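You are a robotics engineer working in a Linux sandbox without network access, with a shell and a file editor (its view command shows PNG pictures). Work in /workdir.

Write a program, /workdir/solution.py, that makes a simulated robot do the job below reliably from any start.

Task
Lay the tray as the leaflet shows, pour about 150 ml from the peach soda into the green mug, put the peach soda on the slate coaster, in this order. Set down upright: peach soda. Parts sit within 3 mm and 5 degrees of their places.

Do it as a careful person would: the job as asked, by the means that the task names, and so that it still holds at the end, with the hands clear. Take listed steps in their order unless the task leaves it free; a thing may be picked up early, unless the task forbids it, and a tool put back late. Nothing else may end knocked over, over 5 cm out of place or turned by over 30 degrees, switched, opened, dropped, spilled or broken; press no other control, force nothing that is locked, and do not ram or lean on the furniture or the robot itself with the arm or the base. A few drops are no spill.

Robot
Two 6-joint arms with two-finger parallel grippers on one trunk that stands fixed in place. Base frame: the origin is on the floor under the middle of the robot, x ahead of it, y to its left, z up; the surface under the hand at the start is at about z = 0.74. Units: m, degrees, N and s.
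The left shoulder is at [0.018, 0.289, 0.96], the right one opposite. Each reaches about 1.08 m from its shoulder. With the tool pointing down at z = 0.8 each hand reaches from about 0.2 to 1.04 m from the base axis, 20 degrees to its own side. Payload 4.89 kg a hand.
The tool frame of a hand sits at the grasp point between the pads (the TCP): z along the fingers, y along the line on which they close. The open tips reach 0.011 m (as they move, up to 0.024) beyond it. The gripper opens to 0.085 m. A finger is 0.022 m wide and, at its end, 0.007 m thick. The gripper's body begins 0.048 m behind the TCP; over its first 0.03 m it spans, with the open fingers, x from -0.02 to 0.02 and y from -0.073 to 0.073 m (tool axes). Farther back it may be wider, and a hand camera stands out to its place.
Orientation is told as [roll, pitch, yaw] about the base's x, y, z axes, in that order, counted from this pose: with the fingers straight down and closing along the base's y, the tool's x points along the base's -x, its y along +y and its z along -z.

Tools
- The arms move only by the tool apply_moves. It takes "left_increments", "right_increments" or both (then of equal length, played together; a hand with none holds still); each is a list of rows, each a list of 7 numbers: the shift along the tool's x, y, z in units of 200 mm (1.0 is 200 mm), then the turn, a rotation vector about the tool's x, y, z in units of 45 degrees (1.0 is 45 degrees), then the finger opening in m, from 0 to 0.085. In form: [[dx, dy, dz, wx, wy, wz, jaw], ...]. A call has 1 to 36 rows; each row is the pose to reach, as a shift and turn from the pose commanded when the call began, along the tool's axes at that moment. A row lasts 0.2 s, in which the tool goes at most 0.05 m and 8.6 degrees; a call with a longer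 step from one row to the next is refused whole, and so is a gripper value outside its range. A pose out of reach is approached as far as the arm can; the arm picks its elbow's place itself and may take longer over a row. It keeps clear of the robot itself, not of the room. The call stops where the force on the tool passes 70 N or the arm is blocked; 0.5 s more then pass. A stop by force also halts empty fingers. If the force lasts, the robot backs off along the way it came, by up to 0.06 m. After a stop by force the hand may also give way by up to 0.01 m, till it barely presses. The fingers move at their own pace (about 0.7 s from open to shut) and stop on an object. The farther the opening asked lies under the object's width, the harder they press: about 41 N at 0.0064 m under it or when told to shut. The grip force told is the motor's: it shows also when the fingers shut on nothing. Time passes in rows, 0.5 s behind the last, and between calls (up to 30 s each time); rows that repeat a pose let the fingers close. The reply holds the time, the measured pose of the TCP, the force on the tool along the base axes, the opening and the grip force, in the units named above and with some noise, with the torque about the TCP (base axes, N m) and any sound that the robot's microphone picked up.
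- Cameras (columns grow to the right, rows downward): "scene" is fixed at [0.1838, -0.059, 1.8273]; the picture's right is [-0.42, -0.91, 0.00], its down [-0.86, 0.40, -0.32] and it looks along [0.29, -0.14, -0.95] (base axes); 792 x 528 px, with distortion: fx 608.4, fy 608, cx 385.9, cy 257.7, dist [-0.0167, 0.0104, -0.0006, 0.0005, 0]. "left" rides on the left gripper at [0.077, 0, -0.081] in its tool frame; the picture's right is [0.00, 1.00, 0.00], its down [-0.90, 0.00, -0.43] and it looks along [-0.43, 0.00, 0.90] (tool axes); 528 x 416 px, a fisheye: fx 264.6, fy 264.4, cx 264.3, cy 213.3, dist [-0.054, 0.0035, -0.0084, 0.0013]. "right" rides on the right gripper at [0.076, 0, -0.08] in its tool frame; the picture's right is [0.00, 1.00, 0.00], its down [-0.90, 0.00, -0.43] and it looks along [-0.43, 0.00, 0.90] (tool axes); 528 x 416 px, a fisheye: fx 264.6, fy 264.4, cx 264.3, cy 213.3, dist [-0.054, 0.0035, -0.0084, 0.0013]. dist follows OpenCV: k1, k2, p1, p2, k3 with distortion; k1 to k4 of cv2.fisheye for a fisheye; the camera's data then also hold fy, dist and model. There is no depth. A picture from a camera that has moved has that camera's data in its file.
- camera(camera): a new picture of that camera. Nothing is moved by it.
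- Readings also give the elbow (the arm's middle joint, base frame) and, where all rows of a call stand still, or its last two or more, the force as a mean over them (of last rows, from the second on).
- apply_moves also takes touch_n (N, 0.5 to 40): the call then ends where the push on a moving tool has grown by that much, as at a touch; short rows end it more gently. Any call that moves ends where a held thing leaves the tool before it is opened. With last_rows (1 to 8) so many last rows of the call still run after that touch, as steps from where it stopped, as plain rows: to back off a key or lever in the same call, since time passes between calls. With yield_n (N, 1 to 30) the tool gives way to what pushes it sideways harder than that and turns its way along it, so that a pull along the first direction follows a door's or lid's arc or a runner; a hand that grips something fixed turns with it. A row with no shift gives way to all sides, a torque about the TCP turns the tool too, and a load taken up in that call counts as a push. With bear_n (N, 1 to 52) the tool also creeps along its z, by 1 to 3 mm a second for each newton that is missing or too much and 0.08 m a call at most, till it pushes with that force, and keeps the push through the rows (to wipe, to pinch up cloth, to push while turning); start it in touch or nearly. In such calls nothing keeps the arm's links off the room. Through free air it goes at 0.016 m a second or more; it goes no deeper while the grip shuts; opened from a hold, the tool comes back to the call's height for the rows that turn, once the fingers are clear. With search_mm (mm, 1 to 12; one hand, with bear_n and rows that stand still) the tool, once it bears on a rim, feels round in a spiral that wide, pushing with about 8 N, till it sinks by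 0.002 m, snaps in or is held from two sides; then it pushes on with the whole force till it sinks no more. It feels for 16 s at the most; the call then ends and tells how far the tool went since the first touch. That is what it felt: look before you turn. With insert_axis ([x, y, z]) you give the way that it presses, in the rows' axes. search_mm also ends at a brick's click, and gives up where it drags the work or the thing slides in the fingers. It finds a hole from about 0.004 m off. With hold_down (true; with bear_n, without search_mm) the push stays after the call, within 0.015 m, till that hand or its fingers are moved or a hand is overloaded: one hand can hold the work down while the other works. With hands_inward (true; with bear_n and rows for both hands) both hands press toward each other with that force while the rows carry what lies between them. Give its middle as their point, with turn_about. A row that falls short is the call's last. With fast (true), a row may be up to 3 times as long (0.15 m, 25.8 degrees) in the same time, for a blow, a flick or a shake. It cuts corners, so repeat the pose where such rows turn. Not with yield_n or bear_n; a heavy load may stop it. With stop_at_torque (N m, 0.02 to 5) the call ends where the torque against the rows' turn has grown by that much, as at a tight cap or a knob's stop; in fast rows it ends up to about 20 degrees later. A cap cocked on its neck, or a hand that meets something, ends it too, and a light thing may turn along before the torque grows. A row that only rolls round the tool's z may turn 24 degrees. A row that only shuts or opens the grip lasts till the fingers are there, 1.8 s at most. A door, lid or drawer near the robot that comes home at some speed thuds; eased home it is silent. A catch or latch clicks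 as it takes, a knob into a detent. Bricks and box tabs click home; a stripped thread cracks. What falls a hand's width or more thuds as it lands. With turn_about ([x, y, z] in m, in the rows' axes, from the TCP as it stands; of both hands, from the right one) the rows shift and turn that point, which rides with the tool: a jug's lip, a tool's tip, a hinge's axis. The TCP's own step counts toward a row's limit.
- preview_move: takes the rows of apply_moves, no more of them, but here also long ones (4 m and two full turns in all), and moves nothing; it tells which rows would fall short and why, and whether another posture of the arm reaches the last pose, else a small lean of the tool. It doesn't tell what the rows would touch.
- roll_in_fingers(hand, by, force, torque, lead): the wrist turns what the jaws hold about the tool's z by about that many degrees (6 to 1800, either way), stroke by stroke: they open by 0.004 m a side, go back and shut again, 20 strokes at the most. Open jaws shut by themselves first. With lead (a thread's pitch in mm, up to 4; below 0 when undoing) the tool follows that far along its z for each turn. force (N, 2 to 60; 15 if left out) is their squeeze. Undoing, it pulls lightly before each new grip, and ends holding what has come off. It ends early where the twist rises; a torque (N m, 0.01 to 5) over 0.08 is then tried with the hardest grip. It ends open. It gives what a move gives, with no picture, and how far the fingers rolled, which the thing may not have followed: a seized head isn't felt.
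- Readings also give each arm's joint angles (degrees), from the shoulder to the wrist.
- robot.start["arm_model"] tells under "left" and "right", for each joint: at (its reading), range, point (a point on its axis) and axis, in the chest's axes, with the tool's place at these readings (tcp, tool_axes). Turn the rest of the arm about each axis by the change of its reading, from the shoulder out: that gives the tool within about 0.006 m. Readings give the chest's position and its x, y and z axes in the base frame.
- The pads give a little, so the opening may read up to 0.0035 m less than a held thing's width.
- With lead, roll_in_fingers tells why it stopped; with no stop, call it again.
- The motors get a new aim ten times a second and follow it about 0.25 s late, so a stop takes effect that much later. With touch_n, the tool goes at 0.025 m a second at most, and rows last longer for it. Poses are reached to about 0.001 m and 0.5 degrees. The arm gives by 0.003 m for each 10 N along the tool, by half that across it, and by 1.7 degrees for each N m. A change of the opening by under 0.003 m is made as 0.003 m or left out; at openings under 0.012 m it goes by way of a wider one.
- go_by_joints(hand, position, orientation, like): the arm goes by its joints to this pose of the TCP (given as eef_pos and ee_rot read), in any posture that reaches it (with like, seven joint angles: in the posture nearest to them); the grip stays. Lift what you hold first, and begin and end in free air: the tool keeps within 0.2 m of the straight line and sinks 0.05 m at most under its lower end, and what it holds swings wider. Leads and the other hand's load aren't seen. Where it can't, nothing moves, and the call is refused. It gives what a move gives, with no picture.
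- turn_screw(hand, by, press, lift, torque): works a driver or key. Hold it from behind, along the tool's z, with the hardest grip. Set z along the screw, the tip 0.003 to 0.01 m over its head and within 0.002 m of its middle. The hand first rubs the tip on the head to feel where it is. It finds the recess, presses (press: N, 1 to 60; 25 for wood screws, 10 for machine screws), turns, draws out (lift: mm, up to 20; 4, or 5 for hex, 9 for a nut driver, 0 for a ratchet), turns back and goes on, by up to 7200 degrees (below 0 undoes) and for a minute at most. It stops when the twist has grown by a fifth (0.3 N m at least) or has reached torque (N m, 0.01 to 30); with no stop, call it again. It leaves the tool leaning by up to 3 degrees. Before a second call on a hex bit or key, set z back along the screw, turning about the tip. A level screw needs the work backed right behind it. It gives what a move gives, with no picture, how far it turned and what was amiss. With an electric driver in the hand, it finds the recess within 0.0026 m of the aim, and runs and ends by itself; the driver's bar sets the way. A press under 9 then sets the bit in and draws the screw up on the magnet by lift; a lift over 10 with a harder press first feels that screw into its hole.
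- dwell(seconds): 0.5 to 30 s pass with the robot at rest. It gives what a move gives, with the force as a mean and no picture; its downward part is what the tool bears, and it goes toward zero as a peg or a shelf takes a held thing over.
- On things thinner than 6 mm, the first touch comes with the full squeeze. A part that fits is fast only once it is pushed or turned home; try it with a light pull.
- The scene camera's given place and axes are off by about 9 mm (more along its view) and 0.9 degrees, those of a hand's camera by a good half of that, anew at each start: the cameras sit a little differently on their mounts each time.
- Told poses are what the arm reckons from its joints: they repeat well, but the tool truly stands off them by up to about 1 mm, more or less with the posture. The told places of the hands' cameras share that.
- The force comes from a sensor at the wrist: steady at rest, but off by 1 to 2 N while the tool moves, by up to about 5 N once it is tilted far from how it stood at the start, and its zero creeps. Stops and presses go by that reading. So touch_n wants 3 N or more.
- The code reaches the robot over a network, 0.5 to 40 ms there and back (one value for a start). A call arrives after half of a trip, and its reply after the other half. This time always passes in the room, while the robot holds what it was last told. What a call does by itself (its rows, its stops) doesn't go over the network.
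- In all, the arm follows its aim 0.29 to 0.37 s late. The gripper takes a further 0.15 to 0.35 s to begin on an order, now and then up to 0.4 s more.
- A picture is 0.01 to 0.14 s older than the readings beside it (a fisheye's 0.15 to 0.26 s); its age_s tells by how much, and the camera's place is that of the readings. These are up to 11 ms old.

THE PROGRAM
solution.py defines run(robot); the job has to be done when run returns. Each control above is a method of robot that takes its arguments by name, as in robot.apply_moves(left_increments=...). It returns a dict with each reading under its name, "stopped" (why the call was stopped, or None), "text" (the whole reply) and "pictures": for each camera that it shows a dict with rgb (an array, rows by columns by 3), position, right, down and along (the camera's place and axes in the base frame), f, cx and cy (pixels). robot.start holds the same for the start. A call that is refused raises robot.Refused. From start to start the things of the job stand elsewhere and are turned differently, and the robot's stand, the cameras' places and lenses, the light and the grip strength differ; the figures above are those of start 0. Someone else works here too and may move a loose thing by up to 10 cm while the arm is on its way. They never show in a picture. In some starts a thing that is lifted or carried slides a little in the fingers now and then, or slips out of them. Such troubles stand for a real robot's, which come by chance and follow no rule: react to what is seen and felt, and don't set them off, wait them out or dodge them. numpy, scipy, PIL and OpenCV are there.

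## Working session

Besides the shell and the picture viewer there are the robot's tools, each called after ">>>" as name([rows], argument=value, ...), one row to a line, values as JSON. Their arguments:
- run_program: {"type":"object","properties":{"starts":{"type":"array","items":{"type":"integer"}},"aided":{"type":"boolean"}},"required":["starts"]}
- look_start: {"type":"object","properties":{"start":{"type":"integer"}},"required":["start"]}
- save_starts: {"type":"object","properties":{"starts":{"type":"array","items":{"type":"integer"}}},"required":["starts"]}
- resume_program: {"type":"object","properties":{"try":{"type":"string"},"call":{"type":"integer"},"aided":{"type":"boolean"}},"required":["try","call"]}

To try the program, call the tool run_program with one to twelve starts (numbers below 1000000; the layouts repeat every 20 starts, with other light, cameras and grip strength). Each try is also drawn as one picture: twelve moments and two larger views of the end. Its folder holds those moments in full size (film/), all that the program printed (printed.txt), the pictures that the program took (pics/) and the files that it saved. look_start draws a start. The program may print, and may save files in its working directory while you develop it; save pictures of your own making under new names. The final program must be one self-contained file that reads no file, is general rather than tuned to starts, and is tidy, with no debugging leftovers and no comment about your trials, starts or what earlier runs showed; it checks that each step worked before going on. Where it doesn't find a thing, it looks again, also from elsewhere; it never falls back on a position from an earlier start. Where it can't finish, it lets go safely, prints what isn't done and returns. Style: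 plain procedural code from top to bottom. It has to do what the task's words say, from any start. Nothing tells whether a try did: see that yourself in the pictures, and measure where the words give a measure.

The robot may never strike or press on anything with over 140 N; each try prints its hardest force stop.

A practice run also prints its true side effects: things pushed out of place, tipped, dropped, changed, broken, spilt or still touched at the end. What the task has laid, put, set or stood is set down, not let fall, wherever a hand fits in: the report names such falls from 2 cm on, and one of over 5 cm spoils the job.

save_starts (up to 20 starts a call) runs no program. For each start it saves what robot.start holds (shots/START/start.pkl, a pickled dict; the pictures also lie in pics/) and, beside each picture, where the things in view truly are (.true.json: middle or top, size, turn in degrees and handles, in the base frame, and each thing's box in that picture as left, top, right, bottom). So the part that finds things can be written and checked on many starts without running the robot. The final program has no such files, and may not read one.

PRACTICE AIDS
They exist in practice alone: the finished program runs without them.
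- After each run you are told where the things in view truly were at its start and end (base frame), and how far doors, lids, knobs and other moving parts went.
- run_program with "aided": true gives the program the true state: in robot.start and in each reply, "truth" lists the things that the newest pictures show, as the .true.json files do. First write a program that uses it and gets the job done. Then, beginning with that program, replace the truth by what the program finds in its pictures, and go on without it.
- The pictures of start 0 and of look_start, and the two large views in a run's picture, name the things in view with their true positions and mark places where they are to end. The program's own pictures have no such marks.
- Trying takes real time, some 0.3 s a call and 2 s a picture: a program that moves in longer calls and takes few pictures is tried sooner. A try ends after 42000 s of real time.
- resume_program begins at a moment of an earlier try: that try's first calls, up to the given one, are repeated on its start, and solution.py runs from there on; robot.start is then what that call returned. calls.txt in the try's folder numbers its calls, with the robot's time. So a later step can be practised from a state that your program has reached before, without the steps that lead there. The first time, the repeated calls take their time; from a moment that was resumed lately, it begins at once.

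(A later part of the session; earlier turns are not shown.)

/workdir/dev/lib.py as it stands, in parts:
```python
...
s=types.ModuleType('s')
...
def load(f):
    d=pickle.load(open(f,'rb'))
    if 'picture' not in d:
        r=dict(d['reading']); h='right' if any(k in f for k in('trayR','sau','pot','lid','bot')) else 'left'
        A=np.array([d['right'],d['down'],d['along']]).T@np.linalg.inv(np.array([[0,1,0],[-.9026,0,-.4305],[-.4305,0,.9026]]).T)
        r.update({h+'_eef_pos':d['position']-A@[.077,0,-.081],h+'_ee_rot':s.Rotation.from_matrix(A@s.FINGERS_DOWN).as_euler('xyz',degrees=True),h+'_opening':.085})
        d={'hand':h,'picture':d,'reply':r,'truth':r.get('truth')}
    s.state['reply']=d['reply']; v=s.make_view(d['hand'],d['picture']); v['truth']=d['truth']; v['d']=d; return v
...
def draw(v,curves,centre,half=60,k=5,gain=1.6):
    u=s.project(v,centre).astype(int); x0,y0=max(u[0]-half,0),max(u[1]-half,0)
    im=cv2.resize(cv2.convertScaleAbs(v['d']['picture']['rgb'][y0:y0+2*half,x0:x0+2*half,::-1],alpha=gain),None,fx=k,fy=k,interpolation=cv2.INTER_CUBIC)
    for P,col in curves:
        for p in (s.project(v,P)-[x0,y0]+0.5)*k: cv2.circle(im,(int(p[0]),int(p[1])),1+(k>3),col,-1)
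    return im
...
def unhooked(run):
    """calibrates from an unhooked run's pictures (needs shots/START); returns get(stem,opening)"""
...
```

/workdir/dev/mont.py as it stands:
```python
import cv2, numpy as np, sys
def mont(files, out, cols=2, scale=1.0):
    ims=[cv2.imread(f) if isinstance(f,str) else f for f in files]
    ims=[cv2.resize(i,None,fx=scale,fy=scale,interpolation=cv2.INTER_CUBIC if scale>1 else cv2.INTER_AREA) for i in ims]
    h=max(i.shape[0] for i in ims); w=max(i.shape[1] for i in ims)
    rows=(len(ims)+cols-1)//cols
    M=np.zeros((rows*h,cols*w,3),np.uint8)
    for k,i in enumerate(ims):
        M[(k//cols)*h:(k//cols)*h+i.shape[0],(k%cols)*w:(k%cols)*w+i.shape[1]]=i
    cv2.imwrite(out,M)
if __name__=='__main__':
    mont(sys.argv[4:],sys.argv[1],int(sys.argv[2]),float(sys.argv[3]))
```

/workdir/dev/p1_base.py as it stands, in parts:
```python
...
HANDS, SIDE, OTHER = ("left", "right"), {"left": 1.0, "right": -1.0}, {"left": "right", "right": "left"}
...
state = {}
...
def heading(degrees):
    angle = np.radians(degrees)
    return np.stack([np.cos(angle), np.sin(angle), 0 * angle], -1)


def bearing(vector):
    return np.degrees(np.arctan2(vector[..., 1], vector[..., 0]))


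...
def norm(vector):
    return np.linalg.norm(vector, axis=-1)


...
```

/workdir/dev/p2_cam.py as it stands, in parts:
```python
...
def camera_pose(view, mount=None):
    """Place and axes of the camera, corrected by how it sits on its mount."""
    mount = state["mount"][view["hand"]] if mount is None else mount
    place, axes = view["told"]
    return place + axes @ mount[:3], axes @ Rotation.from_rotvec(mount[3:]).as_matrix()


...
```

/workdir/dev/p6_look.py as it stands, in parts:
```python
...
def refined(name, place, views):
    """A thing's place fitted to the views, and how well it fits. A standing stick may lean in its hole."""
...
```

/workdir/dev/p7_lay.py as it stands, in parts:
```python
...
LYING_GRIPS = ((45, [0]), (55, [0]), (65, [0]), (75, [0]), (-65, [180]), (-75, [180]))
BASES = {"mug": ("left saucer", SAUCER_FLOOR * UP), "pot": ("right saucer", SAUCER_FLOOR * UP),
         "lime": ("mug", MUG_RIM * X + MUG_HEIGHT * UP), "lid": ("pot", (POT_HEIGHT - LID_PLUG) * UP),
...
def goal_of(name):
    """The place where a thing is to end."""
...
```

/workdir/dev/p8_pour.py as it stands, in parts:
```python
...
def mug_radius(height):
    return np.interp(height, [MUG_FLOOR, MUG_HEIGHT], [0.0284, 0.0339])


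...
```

>>> run_program(starts=[220,221,222,223,224,225,226,227,228,229])

```text
start 220: the program ran to its end; ended at 473 s after 283 calls; force stops 0; side effects: none; picture: runs/035_start220/film.png
truly, at the start (base frame, m): cork saucer middle [0.383, -0.147, 0.748], turned 12.0 degrees; cork saucer middle [0.43, -0.349, 0.748], turned -68.0 degrees; green mug middle [0.414, 0.201, 0.784], turned 110.0 degrees; lime slice middle [0.415, 0.322, 0.78], turned 10.0 degrees; olive pot middle [0.54, -0.303, 0.765], turned 19.0 degrees; olive pot lid middle [0.404, -0.49, 0.756], turned 7.0 degrees; steel straw middle [0.547, 0.196, 0.826], turned -102.0 degrees; stirrer middle [0.567, 0.294, 0.816], turned -102.0 degrees; olive pick middle [0.557, 0.245, 0.792], turned -102.0 degrees; peach soda middle [0.587, -0.585, 0.847], turned -112.0 degrees; slate coaster top [0.573, -0.443, 0.748], turned 87.0 degrees; slate coaster middle [0.573, -0.443, 0.744], turned 87.0 degrees; straw block middle [0.557, 0.245, 0.758], turned -102.0 degrees; drinks tray middle [0.54, -0.05, 0.76], turned -90.0 degrees
truly, at the end (base frame, m): cork saucer middle [0.524, 0.022, 0.757], turned 27.0 degrees; cork saucer middle [0.523, -0.122, 0.757], turned -22.0 degrees; green mug middle [0.524, 0.04, 0.797], turned 90.0 degrees; lime slice middle [0.559, 0.023, 0.841], turned 0.0 degrees; olive pot middle [0.523, -0.122, 0.778], turned 32.0 degrees; olive pot lid middle [0.523, -0.122, 0.811], turned 59.0 degrees; steel straw middle [0.601, 0.079, 0.835], turned -121.0 degrees; stirrer middle [0.601, -0.05, 0.825], turned 165.0 degrees; olive pick middle [0.6, -0.18, 0.801], turned -135.0 degrees; peach soda middle [0.573, -0.444, 0.855], turned -110.0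 degrees; slate coaster top [0.573, -0.443, 0.748], turned 87.0 degrees; bottle cap middle [0.477, -0.564, 0.748], turned 154.0 degrees
About 151 ml are in the mug.
The tray is laid, the soda is poured and the bottle stands on the coaster.

start 221: the program ran to its end; ended at 531 s after 323 calls; force stops 0; side effects: none; picture: runs/035_start221/film.png
truly, at the start (base frame, m): cork saucer middle [0.432, 0.07, 0.748], turned -115.0 degrees; cork saucer middle [0.701, -0.287, 0.748], turned -147.0 degrees; green mug middle [0.544, 0.219, 0.784], turned 95.0 degrees; lime slice middle [0.612, 0.369, 0.78], turned -2.0 degrees; olive pot middle [0.464, -0.138, 0.765], turned 138.0 degrees; olive pot lid middle [0.565, -0.297, 0.756], turned -97.0 degrees; steel straw middle [0.667, 0.171, 0.826], turned -110.0 degrees; stirrer middle [0.7, 0.265, 0.816], turned -110.0 degrees; olive pick middle [0.683, 0.218, 0.792], turned -110.0 degrees; peach soda middle [0.536, -0.417, 0.847], turned -114.0 degrees; slate coaster top [0.71, -0.457, 0.748], turned -108.0 degrees
truly, at the end (base frame, m): cork saucer middle [0.623, 0.022, 0.757], turned -115.0 degrees; cork saucer middle [0.623, -0.123, 0.757], turned -117.0 degrees; green mug middle [0.622, 0.039, 0.797], turned 90.0 degrees; lime slice middle [0.657, 0.022, 0.841], turned 0.0 degrees; olive pot middle [0.623, -0.123, 0.778], turned 153.0 degrees; olive pot lid middle [0.624, -0.123, 0.811], turned -68.0 degrees; steel straw middle [0.702, 0.079, 0.835], turned -120.0 degrees; stirrer middle [0.701, -0.05, 0.825], turned 163.0 degrees; olive pick middle [0.701, -0.181, 0.801], turned -135.0 degrees; peach soda middle [0.714, -0.457, 0.855], turned -96.0 degrees; slate coaster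 top [0.71, -0.457, 0.748], turned -108.0 degrees; bottle cap middle [0.485, -0.534, 0.748], turned -159.0 degrees
The lid slipped out of the fingers.
About 152 ml are in the mug.
The tray is laid, the soda is poured and the bottle stands on the coaster.

start 222: the program ran to its end; ended at 484 s after 281 calls; force stops 0; side effects: none; picture: runs/035_start222/film.png
truly, at the start (base frame, m): cork saucer middle [0.46, 0.135, 0.748], turned -133.0 degrees; cork saucer middle [0.611, -0.23, 0.748], turned -87.0 degrees; green mug middle [0.658, 0.373, 0.784], turned 87.0 degrees; lime slice middle [0.478, 0.399, 0.78], turned 19.0 degrees; olive pot middle [0.481, -0.151, 0.765], turned 143.0 degrees; olive pot lid middle [0.822, -0.21, 0.756], turned 114.0 degrees; steel straw middle [0.776, 0.261, 0.826], turned -89.0 degrees; stirrer middle [0.774, 0.361, 0.816], turned -89.0 degrees; olive pick middle [0.775, 0.311, 0.792], turned -89.0 degrees; peach soda middle [0.643, -0.406, 0.847], turned -75.0 degrees; slate coaster top [0.759, -0.333, 0.748], turned -89.0 degrees; garnish dish middle [0.511, 0.411, 0.76], turned -71.0 degrees
truly, at the end (base frame, m): cork saucer middle [0.622, 0.123, 0.757], turned -148.0 degrees; cork saucer middle [0.623, -0.021, 0.757], turned -72.0 degrees; green mug middle [0.623, 0.139, 0.797], turned 90.0 degrees; lime slice middle [0.657, 0.122, 0.841], turned 0.0 degrees; olive pot middle [0.623, -0.021, 0.778], turned 158.0 degrees; olive pot lid middle [0.623, -0.021, 0.811], turned 110.0 degrees; steel straw middle [0.701, 0.18, 0.835], turned -75.0 degrees; stirrer middle [0.701, 0.05, 0.825], turned -180.0 degrees; olive pick middle [0.701, -0.08, 0.801], turned -120.0 degrees; peach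 soda middle [0.759, -0.333, 0.855], turned -65.0 degrees; slate coaster top [0.759, -0.333, 0.748], turned -89.0 degrees
About 151 ml are in the mug.
The tray is laid, the soda is poured and the bottle stands on the coaster.

start 223: the program ran to its end; ended at 519 s after 317 calls; force stops 0; side effects: none; picture: runs/035_start223/film.png
truly, at the start (base frame, m): cork saucer middle [0.661, 0.379, 0.748], turned 157.0 degrees; cork saucer middle [0.558, -0.194, 0.748], turned 91.0 degrees; green mug middle [0.849, 0.557, 0.784], turned 51.0 degrees; lime slice middle [0.495, 0.41, 0.78], turned -14.0 degrees; olive pot middle [0.657, -0.127, 0.765], turned 159.0 degrees; olive pot lid middle [0.823, -0.182, 0.756], turned -144.0 degrees; steel straw middle [0.793, 0.339, 0.826], turned -105.0 degrees; stirrer middle [0.819, 0.436, 0.816], turned -105.0 degrees; olive pick middle [0.806, 0.387, 0.792], turned -105.0 degrees; peach soda middle [0.561, -0.349, 0.847], turned -162.0 degrees; slate coaster top [0.679, -0.311, 0.748], turned 6.0 degrees; garnish dish middle [0.529, 0.402, 0.76], turned -104.0 degrees
truly, at the end (base frame, m): cork saucer middle [0.673, 0.172, 0.757], turned 113.0 degrees; cork saucer middle [0.673, 0.028, 0.757], turned 75.0 degrees; green mug middle [0.673, 0.189, 0.797], turned 90.0 degrees; lime slice middle [0.708, 0.172, 0.841], turned 0.0 degrees; olive pot middle [0.674, 0.028, 0.778], turned -160.0 degrees; olive pot lid middle [0.674, 0.028, 0.811], turned -75.0 degrees; steel straw middle [0.751, 0.23, 0.835], turned -90.0 degrees; stirrer middle [0.75, 0.1, 0.825], turned 180.0 degrees; olive pick middle [0.751, -0.029, 0.801], turned -135.0 degrees; peach soda middle [0.68, -0.311, 0.855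], turned -135.0 degrees; slate coaster top [0.679, -0.311, 0.748], turned 6.0 degrees; short slat middle [0.495, -0.94, 0.765], turned -90.0 degrees
About 160 ml are in the mug.
The tray is laid, the soda is poured and the bottle stands on the coaster.

start 224: the program ran to its end; ended at 489 s after 296 calls; force stops 0; side effects: none; picture: runs/035_start224/film.png
truly, at the start (base frame, m): cork saucer middle [0.651, 0.281, 0.748], turned 110.0 degrees; cork saucer middle [0.528, -0.314, 0.748], turned 31.0 degrees; green mug middle [0.935, 0.35, 0.784], turned -82.0 degrees; lime slice middle [0.554, 0.397, 0.78], turned 19.0 degrees; olive pot middle [0.543, -0.126, 0.765], turned 15.0 degrees; olive pot lid middle [0.684, -0.283, 0.756], turned -4.0 degrees; steel straw middle [0.826, 0.214, 0.826], turned -70.0 degrees; stirrer middle [0.792, 0.308, 0.816], turned -70.0 degrees; olive pick middle [0.809, 0.261, 0.792], turned -70.0 degrees; peach soda middle [0.738, -0.404, 0.847], turned 81.0 degrees; slate coaster top [0.83, -0.287, 0.748], turned -93.0 degrees; drinks tray middle [0.69, 0.0, 0.76], turned -90.0 degrees; garnish dish middle [0.588, 0.408, 0.76], turned -71.0 degrees
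truly, at the end (base frame, m): cork saucer middle [0.673, 0.072, 0.757], turned 83.0 degrees; cork saucer middle [0.673, -0.072, 0.757], turned 62.0 degrees; green mug middle [0.671, 0.09, 0.797], turned 90.0 degrees; lime slice middle [0.706, 0.073, 0.841], turned 0.0 degrees; olive pot middle [0.673, -0.072, 0.778], turned 45.0 degrees; olive pot lid middle [0.673, -0.072, 0.811], turned 14.0 degrees; steel straw middle [0.751, 0.13, 0.835], turned -75.0 degrees; stirrer middle [0.751, 0.0, 0.825], turned -44.0 degrees; olive pick middle [0.751, -0.13, 0.801], turned -105.0 degrees; peach soda middle [0.829, -0.288, 0.855], turned 94.0 degrees; slate coaster top [0.83, -0.287, 0.748], turned -93.0 degrees
About 151 ml are in the mug.
The tray is laid, the soda is poured and the bottle stands on the coaster.

start 225: the program ran to its end; ended at 513 s after 287 calls; force stops 0; side effects: none; picture: runs/035_start225/film.png
truly, at the start (base frame, m): cork saucer middle [0.458, 0.241, 0.748], turned -81.0 degrees; cork saucer middle [0.467, -0.018, 0.748], turned 11.0 degrees; green mug middle [0.578, 0.371, 0.784], turned -101.0 degrees; lime slice middle [0.428, 0.485, 0.78], turned -2.0 degrees; olive pot middle [0.755, -0.272, 0.765], turned 15.0 degrees; olive pot lid middle [0.776, -0.112, 0.756], turned 0.0 degrees; steel straw middle [0.699, 0.351, 0.826], turned -101.0 degrees; stirrer middle [0.718, 0.449, 0.816], turned -101.0 degrees; olive pick middle [0.708, 0.4, 0.792], turned -101.0 degrees; peach soda middle [0.5, -0.282, 0.847], turned -150.0 degrees; slate coaster top [0.628, -0.239, 0.748], turned 7.0 degrees; straw block middle [0.708, 0.4, 0.758], turned -101.0 degrees; garnish dish middle [0.463, 0.483, 0.76],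 turned -92.0 degrees; drinks tray middle [0.64, 0.1, 0.76], turned -90.0 degrees
truly, at the end (base frame, m): cork saucer middle [0.624, 0.172, 0.757], turned -96.0 degrees; cork saucer middle [0.623, 0.027, 0.757], turned 11.0 degrees; green mug middle [0.623, 0.189, 0.797], turned 90.0 degrees; lime slice middle [0.657, 0.17, 0.841], turned 1.0 degrees; olive pot middle [0.625, 0.027, 0.778], turned 51.0 degrees; olive pot lid middle [0.625, 0.026, 0.811], turned 24.0 degrees; steel straw middle [0.701, 0.229, 0.835], turned -90.0 degrees; stirrer middle [0.701, 0.1, 0.825], turned 180.0 degrees; olive pick middle [0.701, -0.03, 0.801], turned -120.0 degrees; peach soda middle [0.629, -0.238, 0.855], turned 133.0 degrees; slate coaster top [0.628, -0.239, 0.748], turned 7.0 degrees; garnish dish middle [0.463, 0.483, 0.76], turned -92.0 degrees; short slat middle [0.445, -0.94, 0.765], turned -90.0 degrees; short slat middle [0.505, -0.94, 0.765], turned -90.0 degrees
The mug slipped out of the fingers.
About 151 ml are in the mug.
The tray is laid, the soda is poured and the bottle stands on the coaster.

start 226: the program ran to its end; ended at 488 s after 290 calls; force stops 0; side effects: none; picture: runs/035_start226/film.png
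truly, at the start (base frame, m): cork saucer middle [0.533, 0.384, 0.748], turned -84.0 degrees; cork saucer middle [0.506, -0.097, 0.748], turned -86.0 degrees; green mug middle [0.644, 0.397, 0.784], turned 79.0 degrees; lime slice middle [0.523, 0.56, 0.78], turned 10.0 degrees; olive pot middle [0.538, 0.101, 0.765], turned -59.0 degrees; olive pot lid middle [0.845, -0.1, 0.756], turned 136.0 degrees; steel straw middle [0.776, 0.425, 0.826], turned -71.0 degrees; stirrer middle [0.744, 0.52, 0.816], turned -71.0 degrees; olive pick middle [0.76, 0.472, 0.792], turned -71.0 degrees; peach soda middle [0.539, -0.298, 0.847], turned 42.0 degrees; slate coaster top [0.701, -0.203, 0.748], turned 20.0 degrees; garnish dish middle [0.558, 0.567, 0.76], turned -80.0 degrees
truly, at the end (base frame, m): cork saucer middle [0.673, 0.221, 0.757], turned -129.0 degrees; cork saucer middle [0.672, 0.078, 0.757], turned -71.0 degrees; green mug middle [0.673, 0.239, 0.797], turned 90.0 degrees; lime slice middle [0.707, 0.221, 0.841], turned 0.0 degrees; olive pot middle [0.673, 0.077, 0.778], turned -90.0 degrees; olive pot lid middle [0.673, 0.076, 0.811], turned 157.0 degrees; steel straw middle [0.751, 0.28, 0.835], turned -59.0 degrees; stirrer middle [0.751, 0.15, 0.825], turned 179.0 degrees; olive pick middle [0.75, 0.02, 0.801], turned -105.0 degrees; peach soda middle [0.702, -0.203, 0.855], turned 69.0 degrees; slate coaster top [0.701, -0.203, 0.748], turned 20.0 degrees; short slat middle [0.495, -0.89, 0.765], turned -90.0 degrees; garnish dish middle [0.558, 0.567, 0.76], turned -80.0 degrees; short slat middle [0.555, -0.89, 0.765], turned -90.0 degrees
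About 154 ml are in the mug.
The tray is laid, the soda is poured and the bottle stands on the coaster.

start 227: the program ran to its end; ended at 477 s after 295 calls; force stops 0; side effects: none; picture: runs/035_start227/film.png
truly, at the start (base frame, m): cork saucer middle [0.379, 0.067, 0.748], turned -130.0 degrees; cork saucer middle [0.376, -0.352, 0.748], turned 126.0 degrees; green mug middle [0.537, 0.301, 0.784], turned -119.0 degrees; lime slice middle [0.335, 0.265, 0.78], turned 2.0 degrees; olive pot middle [0.369, -0.125, 0.765], turned -107.0 degrees; olive pot lid middle [0.491, -0.319, 0.756], turned 74.0 degrees; steel straw middle [0.64, 0.19, 0.826], turned -90.0 degrees; stirrer middle [0.64, 0.29, 0.816], turned -90.0 degrees; olive pick middle [0.64, 0.24, 0.792], turned -90.0 degrees; peach soda middle [0.446, -0.522, 0.847], turned -134.0 degrees; slate coaster top [0.68, -0.432, 0.748], turned -95.0 degrees; straw block middle [0.64, 0.24, 0.758], turned -90.0 degrees; garnish dish middle [0.37, 0.266, 0.76], turned -88.0 degrees; drinks tray middle [0.54, -0.05, 0.76], turned -90.0 degrees; slate coaster middle [0.68, -0.432, 0.744], turned -95.0 degrees
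truly, at the end (base frame, m): cork saucer middle [0.524, 0.022, 0.757], turned -144.0 degrees; cork saucer middle [0.523, -0.122, 0.757], turned -143.0 degrees; green mug middle [0.524, 0.039, 0.797], turned 90.0 degrees; lime slice middle [0.558, 0.022, 0.841], turned -1.0 degrees; olive pot middle [0.523, -0.122, 0.778], turned -107.0 degrees; olive pot lid middle [0.524, -0.123, 0.811], turned 88.0 degrees; steel straw middle [0.601, 0.08, 0.835], turned -90.0 degrees; stirrer middle [0.601, -0.05, 0.825], turned 165.0 degrees; olive pick middle [0.601, -0.18, 0.801], turned -120.0 degrees; peach soda middle [0.681, -0.433, 0.855], turned 170.0 degrees; slate coaster top [0.68, -0.432, 0.748], turned -95.0 degrees; bottle cap middle [0.452, -0.62, 0.748], turned 166.0 degrees
About 150 ml are in the mug.
The tray is laid, the soda is poured and the bottle stands on the coaster.

start 228: the program ran to its end; ended at 438 s after 282 calls; force stops 0; side effects: none; picture: runs/035_start228/film.png
truly, at the start (base frame, m): cork saucer middle [0.661, 0.484, 0.748], turned -9.0 degrees; cork saucer middle [0.366, -0.151, 0.748], turned 125.0 degrees; green mug middle [0.37, 0.212, 0.784], turned 105.0 degrees; lime slice middle [0.415, 0.339, 0.78], turned 29.0 degrees; olive pot middle [0.609, -0.183, 0.765], turned 120.0 degrees; olive pot lid middle [0.653, -0.342, 0.756], turned 175.0 degrees; steel straw middle [0.604, 0.27, 0.826], turned -62.0 degrees; stirrer middle [0.556, 0.358, 0.816], turned -62.0 degrees; olive pick middle [0.58, 0.314, 0.792], turned -62.0 degrees; peach soda middle [0.377, -0.294, 0.847], turned 45.0 degrees; slate coaster top [0.522, -0.358, 0.748], turned 83.0 degrees; drinks tray middle [0.54, 0.05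, 0.76], turned -90.0 degrees; straw block middle [0.58, 0.314, 0.758], turned -62.0 degrees; garnish dish middle [0.446, 0.357, 0.76], turned -61.0 degrees; leaflet middle [0.848, 0.094, 0.873], turned -74.0 degrees; slate coaster middle [0.522, -0.358, 0.744], turned 83.0 degrees
truly, at the end (base frame, m): cork saucer middle [0.524, 0.123, 0.757], turned -53.0 degrees; cork saucer middle [0.523, -0.021, 0.757], turned 125.0 degrees; green mug middle [0.524, 0.14, 0.797], turned 90.0 degrees; lime slice middle [0.559, 0.123, 0.841], turned -1.0 degrees; olive pot middle [0.523, -0.022, 0.778], turned 149.0 degrees; olive pot lid middle [0.524, -0.022, 0.811], turned -158.0 degrees; steel straw middle [0.601, 0.179, 0.835], turned -75.0 degrees; stirrer middle [0.601, 0.049, 0.825], turned -45.0 degrees; olive pick middle [0.601, -0.08, 0.801], turned -90.0 degrees; peach soda middle [0.518, -0.357, 0.855], turned -26.0 degrees; slate coaster top [0.522, -0.358, 0.748], turned 83.0 degrees; short slat middle [0.345, -0.99, 0.765], turned -90.0 degrees; short slat middle [0.405, -0.99, 0.765], turned -90.0 degrees; bottle cap middle [0.359, -0.418, 0.748], turned 164.0 degrees
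About 150 ml are in the mug.
The tray is laid, the soda is poured and the bottle stands on the coaster.

start 229: the program ran to its end; ended at 458 s after 282 calls; force stops 0; side effects: none; picture: runs/035_start229/film.png
truly, at the start (base frame, m): cork saucer middle [0.648, 0.286, 0.748], turned -101.0 degrees; cork saucer middle [0.698, -0.229, 0.748], turned 125.0 degrees; green mug middle [0.75, 0.432, 0.784], turned 105.0 degrees; lime slice middle [0.534, 0.463, 0.78], turned 17.0 degrees; olive pot middle [0.557, -0.014, 0.765], turned -97.0 degrees; olive pot lid middle [0.909, -0.202, 0.756], turned -121.0 degrees; steel straw middle [0.847, 0.257, 0.826], turned -101.0 degrees; stirrer middle [0.867, 0.355, 0.816], turned -101.0 degrees; olive pick middle [0.857, 0.306, 0.792], turned -101.0 degrees; peach soda middle [0.653, -0.349, 0.847], turned -41.0 degrees; slate coaster top [0.887, -0.338, 0.748], turned -79.0 degrees
truly, at the end (base frame, m): cork saucer middle [0.723, 0.122, 0.757], turned -85.0 degrees; cork saucer middle [0.723, -0.022, 0.757], turned 140.0 degrees; green mug middle [0.722, 0.14, 0.797], turned 90.0 degrees; lime slice middle [0.757, 0.123, 0.841], turned 0.0 degrees; olive pot middle [0.723, -0.023, 0.778], turned -97.0 degrees; olive pot lid middle [0.723, -0.022, 0.811], turned -129.0 degrees; steel straw middle [0.801, 0.179, 0.835], turned -75.0 degrees; stirrer middle [0.801, 0.05, 0.825], turned 179.0 degrees; olive pick middle [0.801, -0.08, 0.801], turned -135.0 degrees; peach soda middle [0.887, -0.336, 0.855], turned -33.0 degrees; slate coaster top [0.887, -0.338, 0.748], turned -79.0 degrees
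About 154 ml are in the mug.
The tray is laid, the soda is poured and the bottle stands on the coaster.
```

```bash
cd /workdir/dev && mkdir -p bak8 && cp p[0-9]_*.py bak8/
ls /workdir/runs/035_start223 /workdir/runs/035_start223/film; ls /workdir/runs/035_start223/pics | tail -60 | grep png | tr '\n' ' '; sed -n 60,100p lib.py; cat pics.py t9.py
```

```text
/workdir/runs/035_start223:
calls.txt
film
film.png
pics
printed.txt
solution.py

/workdir/runs/035_start223/film:
00_0s.png
01_31s.png
02_62s.png
03_85s.png
04_109s.png
05_140s.png
06_166s.png
07_216s.png
08_271s.png
09_339s.png
10_427s.png
11_519s.png
299_right.png 300_left.png 302_right.png 303_left.png 305_right.png 306_left.png 308_right.png 309_left.png 311_right.png 312_left.png 314_right.png 315_left.png 317_right.png 318_left.png 320_right.png 321_left.png 323_right.png 324_left.png 327_right.png 328_left.png 330_right.png 331_left.png 333_left.png 337_right.png 344_right.png 347_left.png 349_left.png 351_left.png 355_right.png 358_left.png     s.state['reply']=dict(ref['d']['reply']); v=s.make_view(h,c); v['tool']=s.combined(v['told'],s.relative(ref['told'],ref['tool'])); v['opening']=opening; v['d']={'picture':c}; return v
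def unhooked(run):
    """calibrates from an unhooked run's pictures (needs shots/START); returns get(stem,opening)"""
    n=run.split('start')[1]; st=pickle.load(open(f'/workdir/shots/{n}/start.pkl','rb')); s.state['reply']=st
    ref={h:dict(s.make_view(h,st['pictures'][h]),d={'reply':st}) for h in s.HANDS}
    s.state.update(mount={h:np.zeros(6) for h in s.HANDS},things={},taken={},laid=set(),load={})
    get=lambda stem,opening=.085: loadpic(run,stem,ref[stem.split('_')[1]],opening)
    for h in s.HANDS:
        V=[get(f.split('/')[-1][:-5]) for f in sorted(glob.glob(f'/workdir/runs/{run}/pics/*_{h}.json'))[1:5]]
        s.spot_tray_roughly(V[-3:]); tray,q=s.calibrate(h,V,s.state['things']['tray']); s.state['things']['tray']=tray; print(h,q,tray[0]*1000,s.state['mount'][h]*1000)
    return get
# pics.py RUN x y z radius [half] : crops of a point from the pictures of an unhooked run taken within radius of it
import sys,glob,json,cv2,numpy as np
from mont import mont
run=sys.argv[1]; P=np.array(sys.argv[2:5],float); R=float(sys.argv[5]); half=int(sys.argv[6]) if len(sys.argv)>6 else 70; ims=[]
for f in sorted(glob.glob(f'/workdir/runs/{run}/pics/*t.json')):
    c=json.load(open(f)); d=P-c['position']
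    if np.linalg.norm(d)>R: continue
    l=np.array([c['right'],c['down'],c['along']])@d; a=np.arctan2(np.hypot(*l[:2]),l[2])
    if a>.9: continue
    u=(np.array([c['cx'],c['cy']])+c['f']*l[:2]/np.hypot(*l[:2])*a*(1+c['dist'][0]*a*a)).astype(int)
    im=cv2.copyMakeBorder(cv2.imread(f[:-4]+'png'),200,200,200,200,0)[u[1]+200-half:u[1]+200+half,u[0]+200-half:u[0]+200+half]
    im=cv2.convertScaleAbs(cv2.resize(im,(300,300),interpolation=cv2.INTER_CUBIC),alpha=1.5); cv2.putText(im,f.split('/')[-1][:-5],(3,15),0,.5,(255,255,255),1); ims.append(im)
mont(ims[:15],'/tmp/a1.png',5); print(len(ims))
from lib import *
ims=[]
H=np.arange(0.002,0.0855,0.0005)
for r,n in eval(sys.argv[1]):
    run=glob.glob(f'../runs/*_start{r}')[-1].split('/')[-1]
    first=views_before(run,' ML ')[0]; e=loadv(run,first-2); v=loadv(run,n)
    mug=s.state['things']['mug'][0]; ar=s.heading(s.bearing(mug-s.camera_pose(v)[0])+np.array([-35,35]))
    h=np.array([.01,.02,.03,.04,.05,.06,.07,.08])
    P=(mug+s.mug_radius(h)[:,None,None]*ar+h[:,None,None]*s.UP).reshape(-1,3)
    im=draw(v,[(P,(0,0,255))],mug+[0,0,.06],half=55,k=4,gain=1.4)
    ch=np.percentile(s.wall_blueness(v,H)-s.wall_blueness(e,H),30,axis=1)
    g=np.full((120,440,3),255,np.uint8); cv2.line(g,(0,90),(440,90),(200,200,200))
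    cv2.polylines(g,[np.c_[H*5000,90-ch*250].astype(np.int32)],False,(0,0,0))
    cv2.putText(im,f'{r} v{n} {s.ml_in_mug(v,e):.0f}',(3,16),0,.6,(255,255,0),2); ims.append(np.vstack([im,g]))
cv2.imwrite('a.png',np.vstack([np.hstack(ims[k:k+4]) for k in range(0,len(ims),4)]))
```

View /workdir/runs/035_start221/film.png

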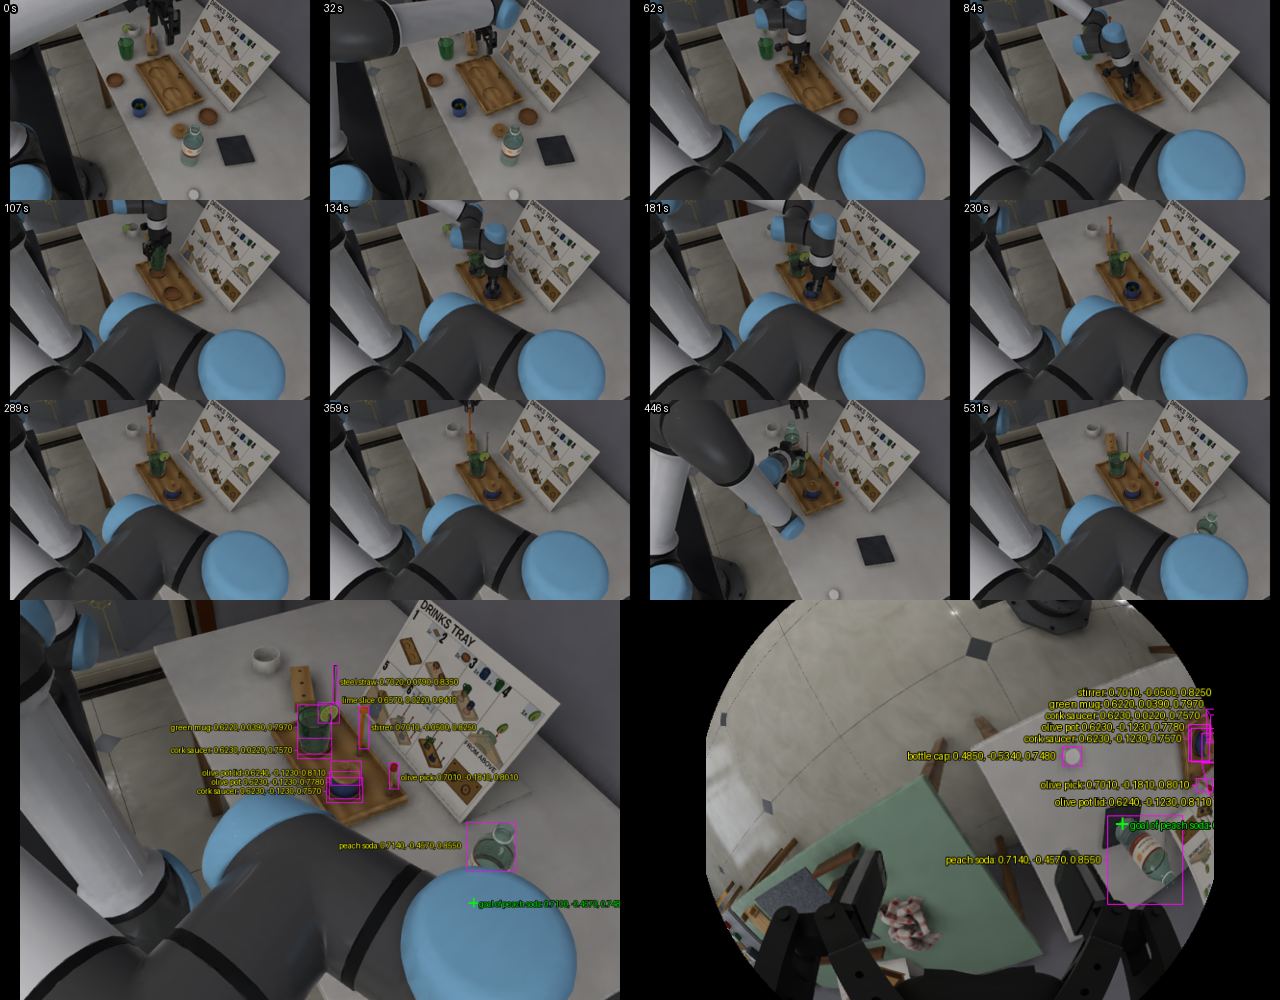

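```bash
cd /workdir/runs; for r in 028_* 034_*; do echo == $r; grep -E "load bottle|there bottle|SITS.* bottle|spot coaster" $r/log.txt | awk '/load bottle/{if(!f){print;f=1};l=$0;next}{if(l){print l;l=""};print}' | sed -E 's/ +/ /g; s/\[ /[/g; s/\[[0-9]{3}[^]]*\] //; s/yaw [-0-9.]+ //' | sed -n '1p;3,$p' | cut -c1-110; done 2>/dev/null | head -100
```

```text
== 028_start130
 52.5 spot coaster True tilt 0.0 | err [-0.2 -0.9 0. ] ttilt 0
 353.5 there bottle q 0.87 tilt 0.0 | err [-0.3 -0. -0.1] ttilt 0
 362.4 load bottle q 0.32 d [0. 0. 0.] tilt 0.3 | err [-0.6 -0.9 -0.2] ttilt 0
 415.0 load bottle q 0.28 d [0. 0. 0.] tilt 0.3 | err [-0.8 0.3 0.3] ttilt 1
 426.4 there bottle q 0.74 tilt 0.0 | err [0.6 -0. 0. ] ttilt 0
 426.4 SITS bottle 0.26 [1.8 -0.1 0. ] tilt 0.0
== 028_start131
 35.2 spot coaster True tilt 0.0 | err [-3. 2.2 0. ] ttilt 0
 349.3 there bottle q 0.84 tilt 0.0 | err [-0.7 -0.4 0.8] ttilt 0
 358.3 load bottle q 0.25 d [0. 0. 0.] tilt 0.5 | err [-1.4 -1.2 0.9] ttilt 1
 410.4 load bottle q 0.32 d [2.2 0. 3. ] tilt 1.5 | err [-0.8 -0.5 0.6] ttilt 3
 421.7 there bottle q 0.72 tilt 0.0 | err [-1.2 0.3 0.1] ttilt 0
 421.7 SITS bottle 0.26 [1.8 0.1 0.1] tilt 0.0
== 028_start132
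 35.8 spot coaster True tilt 0.0 | err [0.4 1. 0. ] ttilt 0
 354.4 there bottle q 0.84 tilt 0.0 | err [-0.6 -0.2 0. ] ttilt 0
 362.9 load bottle q 0.57 d [0. 0. 0.] tilt 0.2 | err [-1. 0.1 0.3] ttilt 0
 416.6 load bottle q 0.43 d [0. 0. 0.] tilt 0.0 | err [-0.9 -0. -0.2] ttilt 0
 427.9 there bottle q 0.68 tilt 0.0 | err [0.3 0.1 0.1] ttilt 0
 427.9 SITS bottle 0.32 [1.9 1.1 0.1] tilt 0.0
== 028_start133
 35.1 spot coaster True tilt 0.0 | err [-2.6 2. 0. ] ttilt 0
 372.9 there bottle q 0.87 tilt 0.0 | err [-1.7 0.3 -0.2] ttilt 0
 381.8 load bottle q 0.85 d [0. 0. 0.] tilt 0.1 | err [-2.1 1.3 -0.3] ttilt 0
 437.6 load bottle q 0.85 d [0. 0. 0.] tilt 0.3 | err [-1.6 0.6 0.4] ttilt 0
 449.1 there bottle q 0.87 tilt 0.0 | err [-0.6 0.9 0.1] ttilt 0
 449.1 SITS bottle 0.2 [1. 1. 0.1] tilt 0.0
== 028_start135
 35.9 spot coaster True tilt 0.0 | err [0.2 -0.7 0. ] ttilt 0
 369.1 there bottle q 0.86 tilt 0.0 | err [-0.1 -0.9 1.1] ttilt 0
 377.9 load bottle q 0.22 d [0. 0. 0.] tilt 0.7 | err [-0.8 -0.7 1.2] ttilt 1
 433.7 load bottle q 0.30 d [0. 0. 0.] tilt 0.4 | err [-0.7 -0.5 1.5] ttilt 1
 445.0 there bottle q 0.81 tilt 0.0 | err [0.6 -0.7 0.1] ttilt 0
 445.0 SITS bottle 0.2 [1.4 0.1 0.1] tilt 0.0
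== 028_start136
 34.9 spot coaster True tilt 0.0 yaw 3.4
 351.4 there bottle q 0.86 tilt 0.0 | err [-0.6 0.2 1.1] ttilt 0
 359.9 load bottle q 0.26 d [0. 0. 0.] tilt 0.5 | err [-0.9 -0.4 1.6] ttilt 1
 413.6 load bottle q 0.59 d [0. 0. 0.] tilt 0.2 | err [-1.2 -0.7 1.6] ttilt 0
 424.7 there bottle q 0.79 tilt 0.0 | err [0.4 -0.2 0.1] ttilt 0
 424.7 SITS bottle 0.17 [1.2 -0. 0.1] tilt 0.0
== 028_start137
 35.2 spot coaster True tilt 0.0 | err [-0.6 1.2 0. ] ttilt 0
 378.8 there bottle q 0.79 tilt 0.0 | err [-0.3 -0.2 0. ] ttilt 0
 387.5 load bottle q 0.83 d [0. 0. 0.] tilt 0.2 | err [-0.4 0.2 -0.1] ttilt 0
 439.1 load bottle q 0.81 d [0.3 0. 8.5] tilt 4.7 | err [1.2 0.1 0.4] ttilt 6
 450.1 there bottle q 0.89 tilt 0.0 | err [0.4 0.4 0.1] ttilt 0
 450.1 SITS bottle 0.29 [2. 0.2 0.1] tilt 0.0
== 028_start138
 33.9 spot coaster True tilt 0.0 | err [-1.8 -0.6 0. ] ttilt 0
 362.0 there bottle q 0.83 tilt 0.0 | err [-0.9 -0.2 0.1] ttilt 0
 370.4 load bottle q 0.42 d [0. 0. 0.] tilt 0.2 | err [-0.8 0.2 -0.4] ttilt 0
 420.2 load bottle q 0.40 d [0. 0. 0.] tilt 0.2 | err [-0.7 0.7 -0.2] ttilt 0
 431.1 there bottle q 0.74 tilt 0.0 | err [-0.2 -0.5 0.1] ttilt 0
 431.1 SITS bottle 0.1 [0.7 0.1 0.1] tilt 0.0
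== 028_start139
 35.4 spot coaster True tilt 0.0 | err [-1.1 -0.2 0. ] ttilt 0
 353.2 there bottle q 0.76 tilt 0.0 | err [-1.2 -0.4 0.1] ttilt 0
 361.9 load bottle q 0.37 d [0. 0. 0.] tilt 0.7 | err [-0.1 -1.5 -0.1] ttilt 1
 414.2 load bottle q 0.50 d [0. 0. 0.] tilt 0.2 | err [-2.8 0.4 0.2] ttilt 0
 425.4 there bottle q 0.72 tilt 0.0 | err [-0.3 0. 0.1] ttilt 0
 425.4 SITS bottle 0.26 [1.8 0.3 0.1] tilt 0.0
== 028_start154
 35.1 spot coaster True tilt 0.0 | err [-0.7 1.5 0. ] ttilt 0
 310.0 there bottle q 0.83 tilt 0.0 | err [0.1 -0.6 0.4] ttilt 0
 318.4 load bottle q 0.26 d [0. 0. 0.] tilt 0.2 | err [-0.7 -0.9 0.7] ttilt 0
 370.2 load bottle q 0.81 d [3.8 0. 6. ] tilt 2.8 | err [-0.2 0.1 0.6] ttilt 4
 380.8 there bottle q 0.85 tilt 0.0 | err [-0.4 0.4 0.1] ttilt 0
 380.8 SITS bottle 0.18 [1.2 -0.1 0.1] tilt 0.0
== 034_start170
 53.3 spot coaster True tilt 0.0 | err [0.4 2.1 0. ] ttilt 0
 908.5 there bottle q 0.80 tilt 0.0 | err [0.9 -0.4 0.6] ttilt 0
 917.5 load bottle q 0.26 d [0. 0. 0.] tilt 0.6 | err [0.1 -0.6 0.7] ttilt 1
 947.9 load bottle q 0.57 d [0. 0. 0.] tilt 0.4 | err [0.1 0.5 1.3] ttilt 1
 959.2 there bottle q 0.79 tilt 0.0 | err [0.6 0.8 0.1] ttilt 0
 959.2 SITS bottle 0.32 [2.2 0.7 0.1] tilt 0.0
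== 034_start171
 36.1 spot coaster True tilt 0.0 | err [-2.3 -0.2 0. ] ttilt 0
 672.2 there bottle q 0.84 tilt 0.0 | err [-1.6 -1.1 1. ] ttilt 0
 680.8 load bottle q 0.25 d [0. 0. 0.] tilt 0.3 | err [-2.1 -2.3 0.8] ttilt 1
 709.5 load bottle q 0.81 d [0. 0. 0.] tilt 0.4 | err [-0.1 0.4 4.1] ttilt 4
 719.8 there bottle q 0.81 tilt 0.0 | err [-1.3 0.1 0.1] ttilt 0
 719.8 !!SITS NOT bottle 0.85 [5.9 -0.7 0.1] tilt 0.0
 723.4 there bottle q 0.86 tilt 0.0 | err [-1.7 0.3 0.7] ttilt 0
 725.1 there bottle q 0.89 tilt 0.0 | err [-1.9 0.5 1.1] ttilt 0
 736.6 load bottle q 0.81 d [0. 0. 0.] tilt 0.2 | err [-1.9 0.6 0.7] ttilt 0
 747.4 there bottle q 0.68 tilt 0.0 | err [-0.6 0.1 0.1] ttilt 0
 747.4 SITS bottle 0.14 [0.7 -0.7 0.1] tilt 0.0
== 034_start172
 34.6 spot coaster True tilt 0.0 | err [-0.8 0.1 0. ] ttilt 0
 844.5 there bottle q 0.76 tilt 0.0 | err [-1.3 -0.4 -0.3] ttilt 0
 852.7 load bottle q 0.81 d [0. 0. 0.] tilt 0.2 | err [-1.4 0.3 0. ] ttilt 0
 882.8 load bottle q 0.65 d [0. 0. 0.] tilt 0.4 | err [-2. 0.5 -0.8] ttilt 0
 893.9 there bottle q 0.87 tilt 0.0 | err [-1. -0.4 0.1] ttilt 0
 893.9 SITS bottle 0.27 [1.8 -0.5 0.1] tilt 0.0
== 034_start173
 35.1 spot coaster True tilt 0.0 | err [-3.2 -0.5 0. ] ttilt 0
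 815.3 there bottle q 0.84 tilt 0.0 | err [-0.8 0.2 0.8] ttilt 0
 823.8 load bottle q 0.52 d [0. 0. 0.] tilt 0.1 | err [-1.6 0.3 1.1] ttilt 0
```

>>> save_starts(starts=[220,221,222,223,224,225,226,227,228,229])

```text
shots/220: start.pkl, pics/000_scene.true.json, pics/000_right.true.json, pics/000_left.true.json
shots/221: start.pkl, pics/000_scene.true.json, pics/000_right.true.json, pics/000_left.true.json
shots/222: start.pkl, pics/000_scene.true.json, pics/000_right.true.json, pics/000_left.true.json
shots/223: start.pkl, pics/000_scene.true.json, pics/000_right.true.json, pics/000_left.true.json
shots/224: start.pkl, pics/000_scene.true.json, pics/000_right.true.json, pics/000_left.true.json
shots/225: start.pkl, pics/000_scene.true.json, pics/000_right.true.json, pics/000_left.true.json
shots/226: start.pkl, pics/000_scene.true.json, pics/000_right.true.json, pics/000_left.true.json
shots/227: start.pkl, pics/000_scene.true.json, pics/000_right.true.json, pics/000_left.true.json
shots/228: start.pkl, pics/000_scene.true.json, pics/000_right.true.json, pics/000_left.true.json
shots/229: start.pkl, pics/000_scene.true.json, pics/000_right.true.json, pics/000_left.true.json
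```

```bash
cd /workdir/dev; cat > t39.py <<'E'
# t39.py RUNNO : last watcher view of each try, with marks at the 130 / 150 / 170 ml levels
from lib import *
import json,io,contextlib
hs=np.linspace(.01,.088,400); V=np.cumsum(np.pi*s.mug_radius(hs)**2)*(hs[1]-hs[0])*1e6; ims=[]
for d in sorted(glob.glob(f'/workdir/runs/{sys.argv[1]}_*')):
    run=d.split('/')[-1]
    with contextlib.redirect_stdout(io.StringIO()): get=unhooked(run)
    F=sorted(glob.glob(d+'/pics/*t.json')); P=[tuple(np.round(json.load(open(f))['position'],3)) for f in F]
    n=[(s.norm(np.array(P)-p)<.002).sum() for p in P]; W=[f for f,p in zip(F,P) if s.norm(np.subtract(p,P[int(np.argmax(n))]))<.002]
    e,v=get(W[0].split('/')[-1][:-5]),get(W[-1].split('/')[-1][:-5])
    s.state['things']['left saucer']=s.goal_of('left saucer'); mug=s.refined('mug',s.goal_of('mug'),[e])[0][0]
    ar=s.heading(s.bearing(mug-s.camera_pose(v)[0])+np.array([-50,-46,-42,8,12,16])*s.SIDE[v['hand']])
    C=[(mug+s.mug_radius(h)*ar+h*s.UP,c) for h,c in zip(np.interp([130,150,170],V,hs),((255,0,0),(0,0,255),(255,0,0)))]
    im=draw(v,C,mug+[0,0,.075],half=40,k=4,gain=1.4); cv2.putText(im,run[-3:],(3,16),0,.6,(255,255,0),2); ims.append(im)
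mont(ims,'/tmp/a1.png',5)
E
OMP_NUM_THREADS=1 python3 t39.py 035
```

```text
(no output)
```

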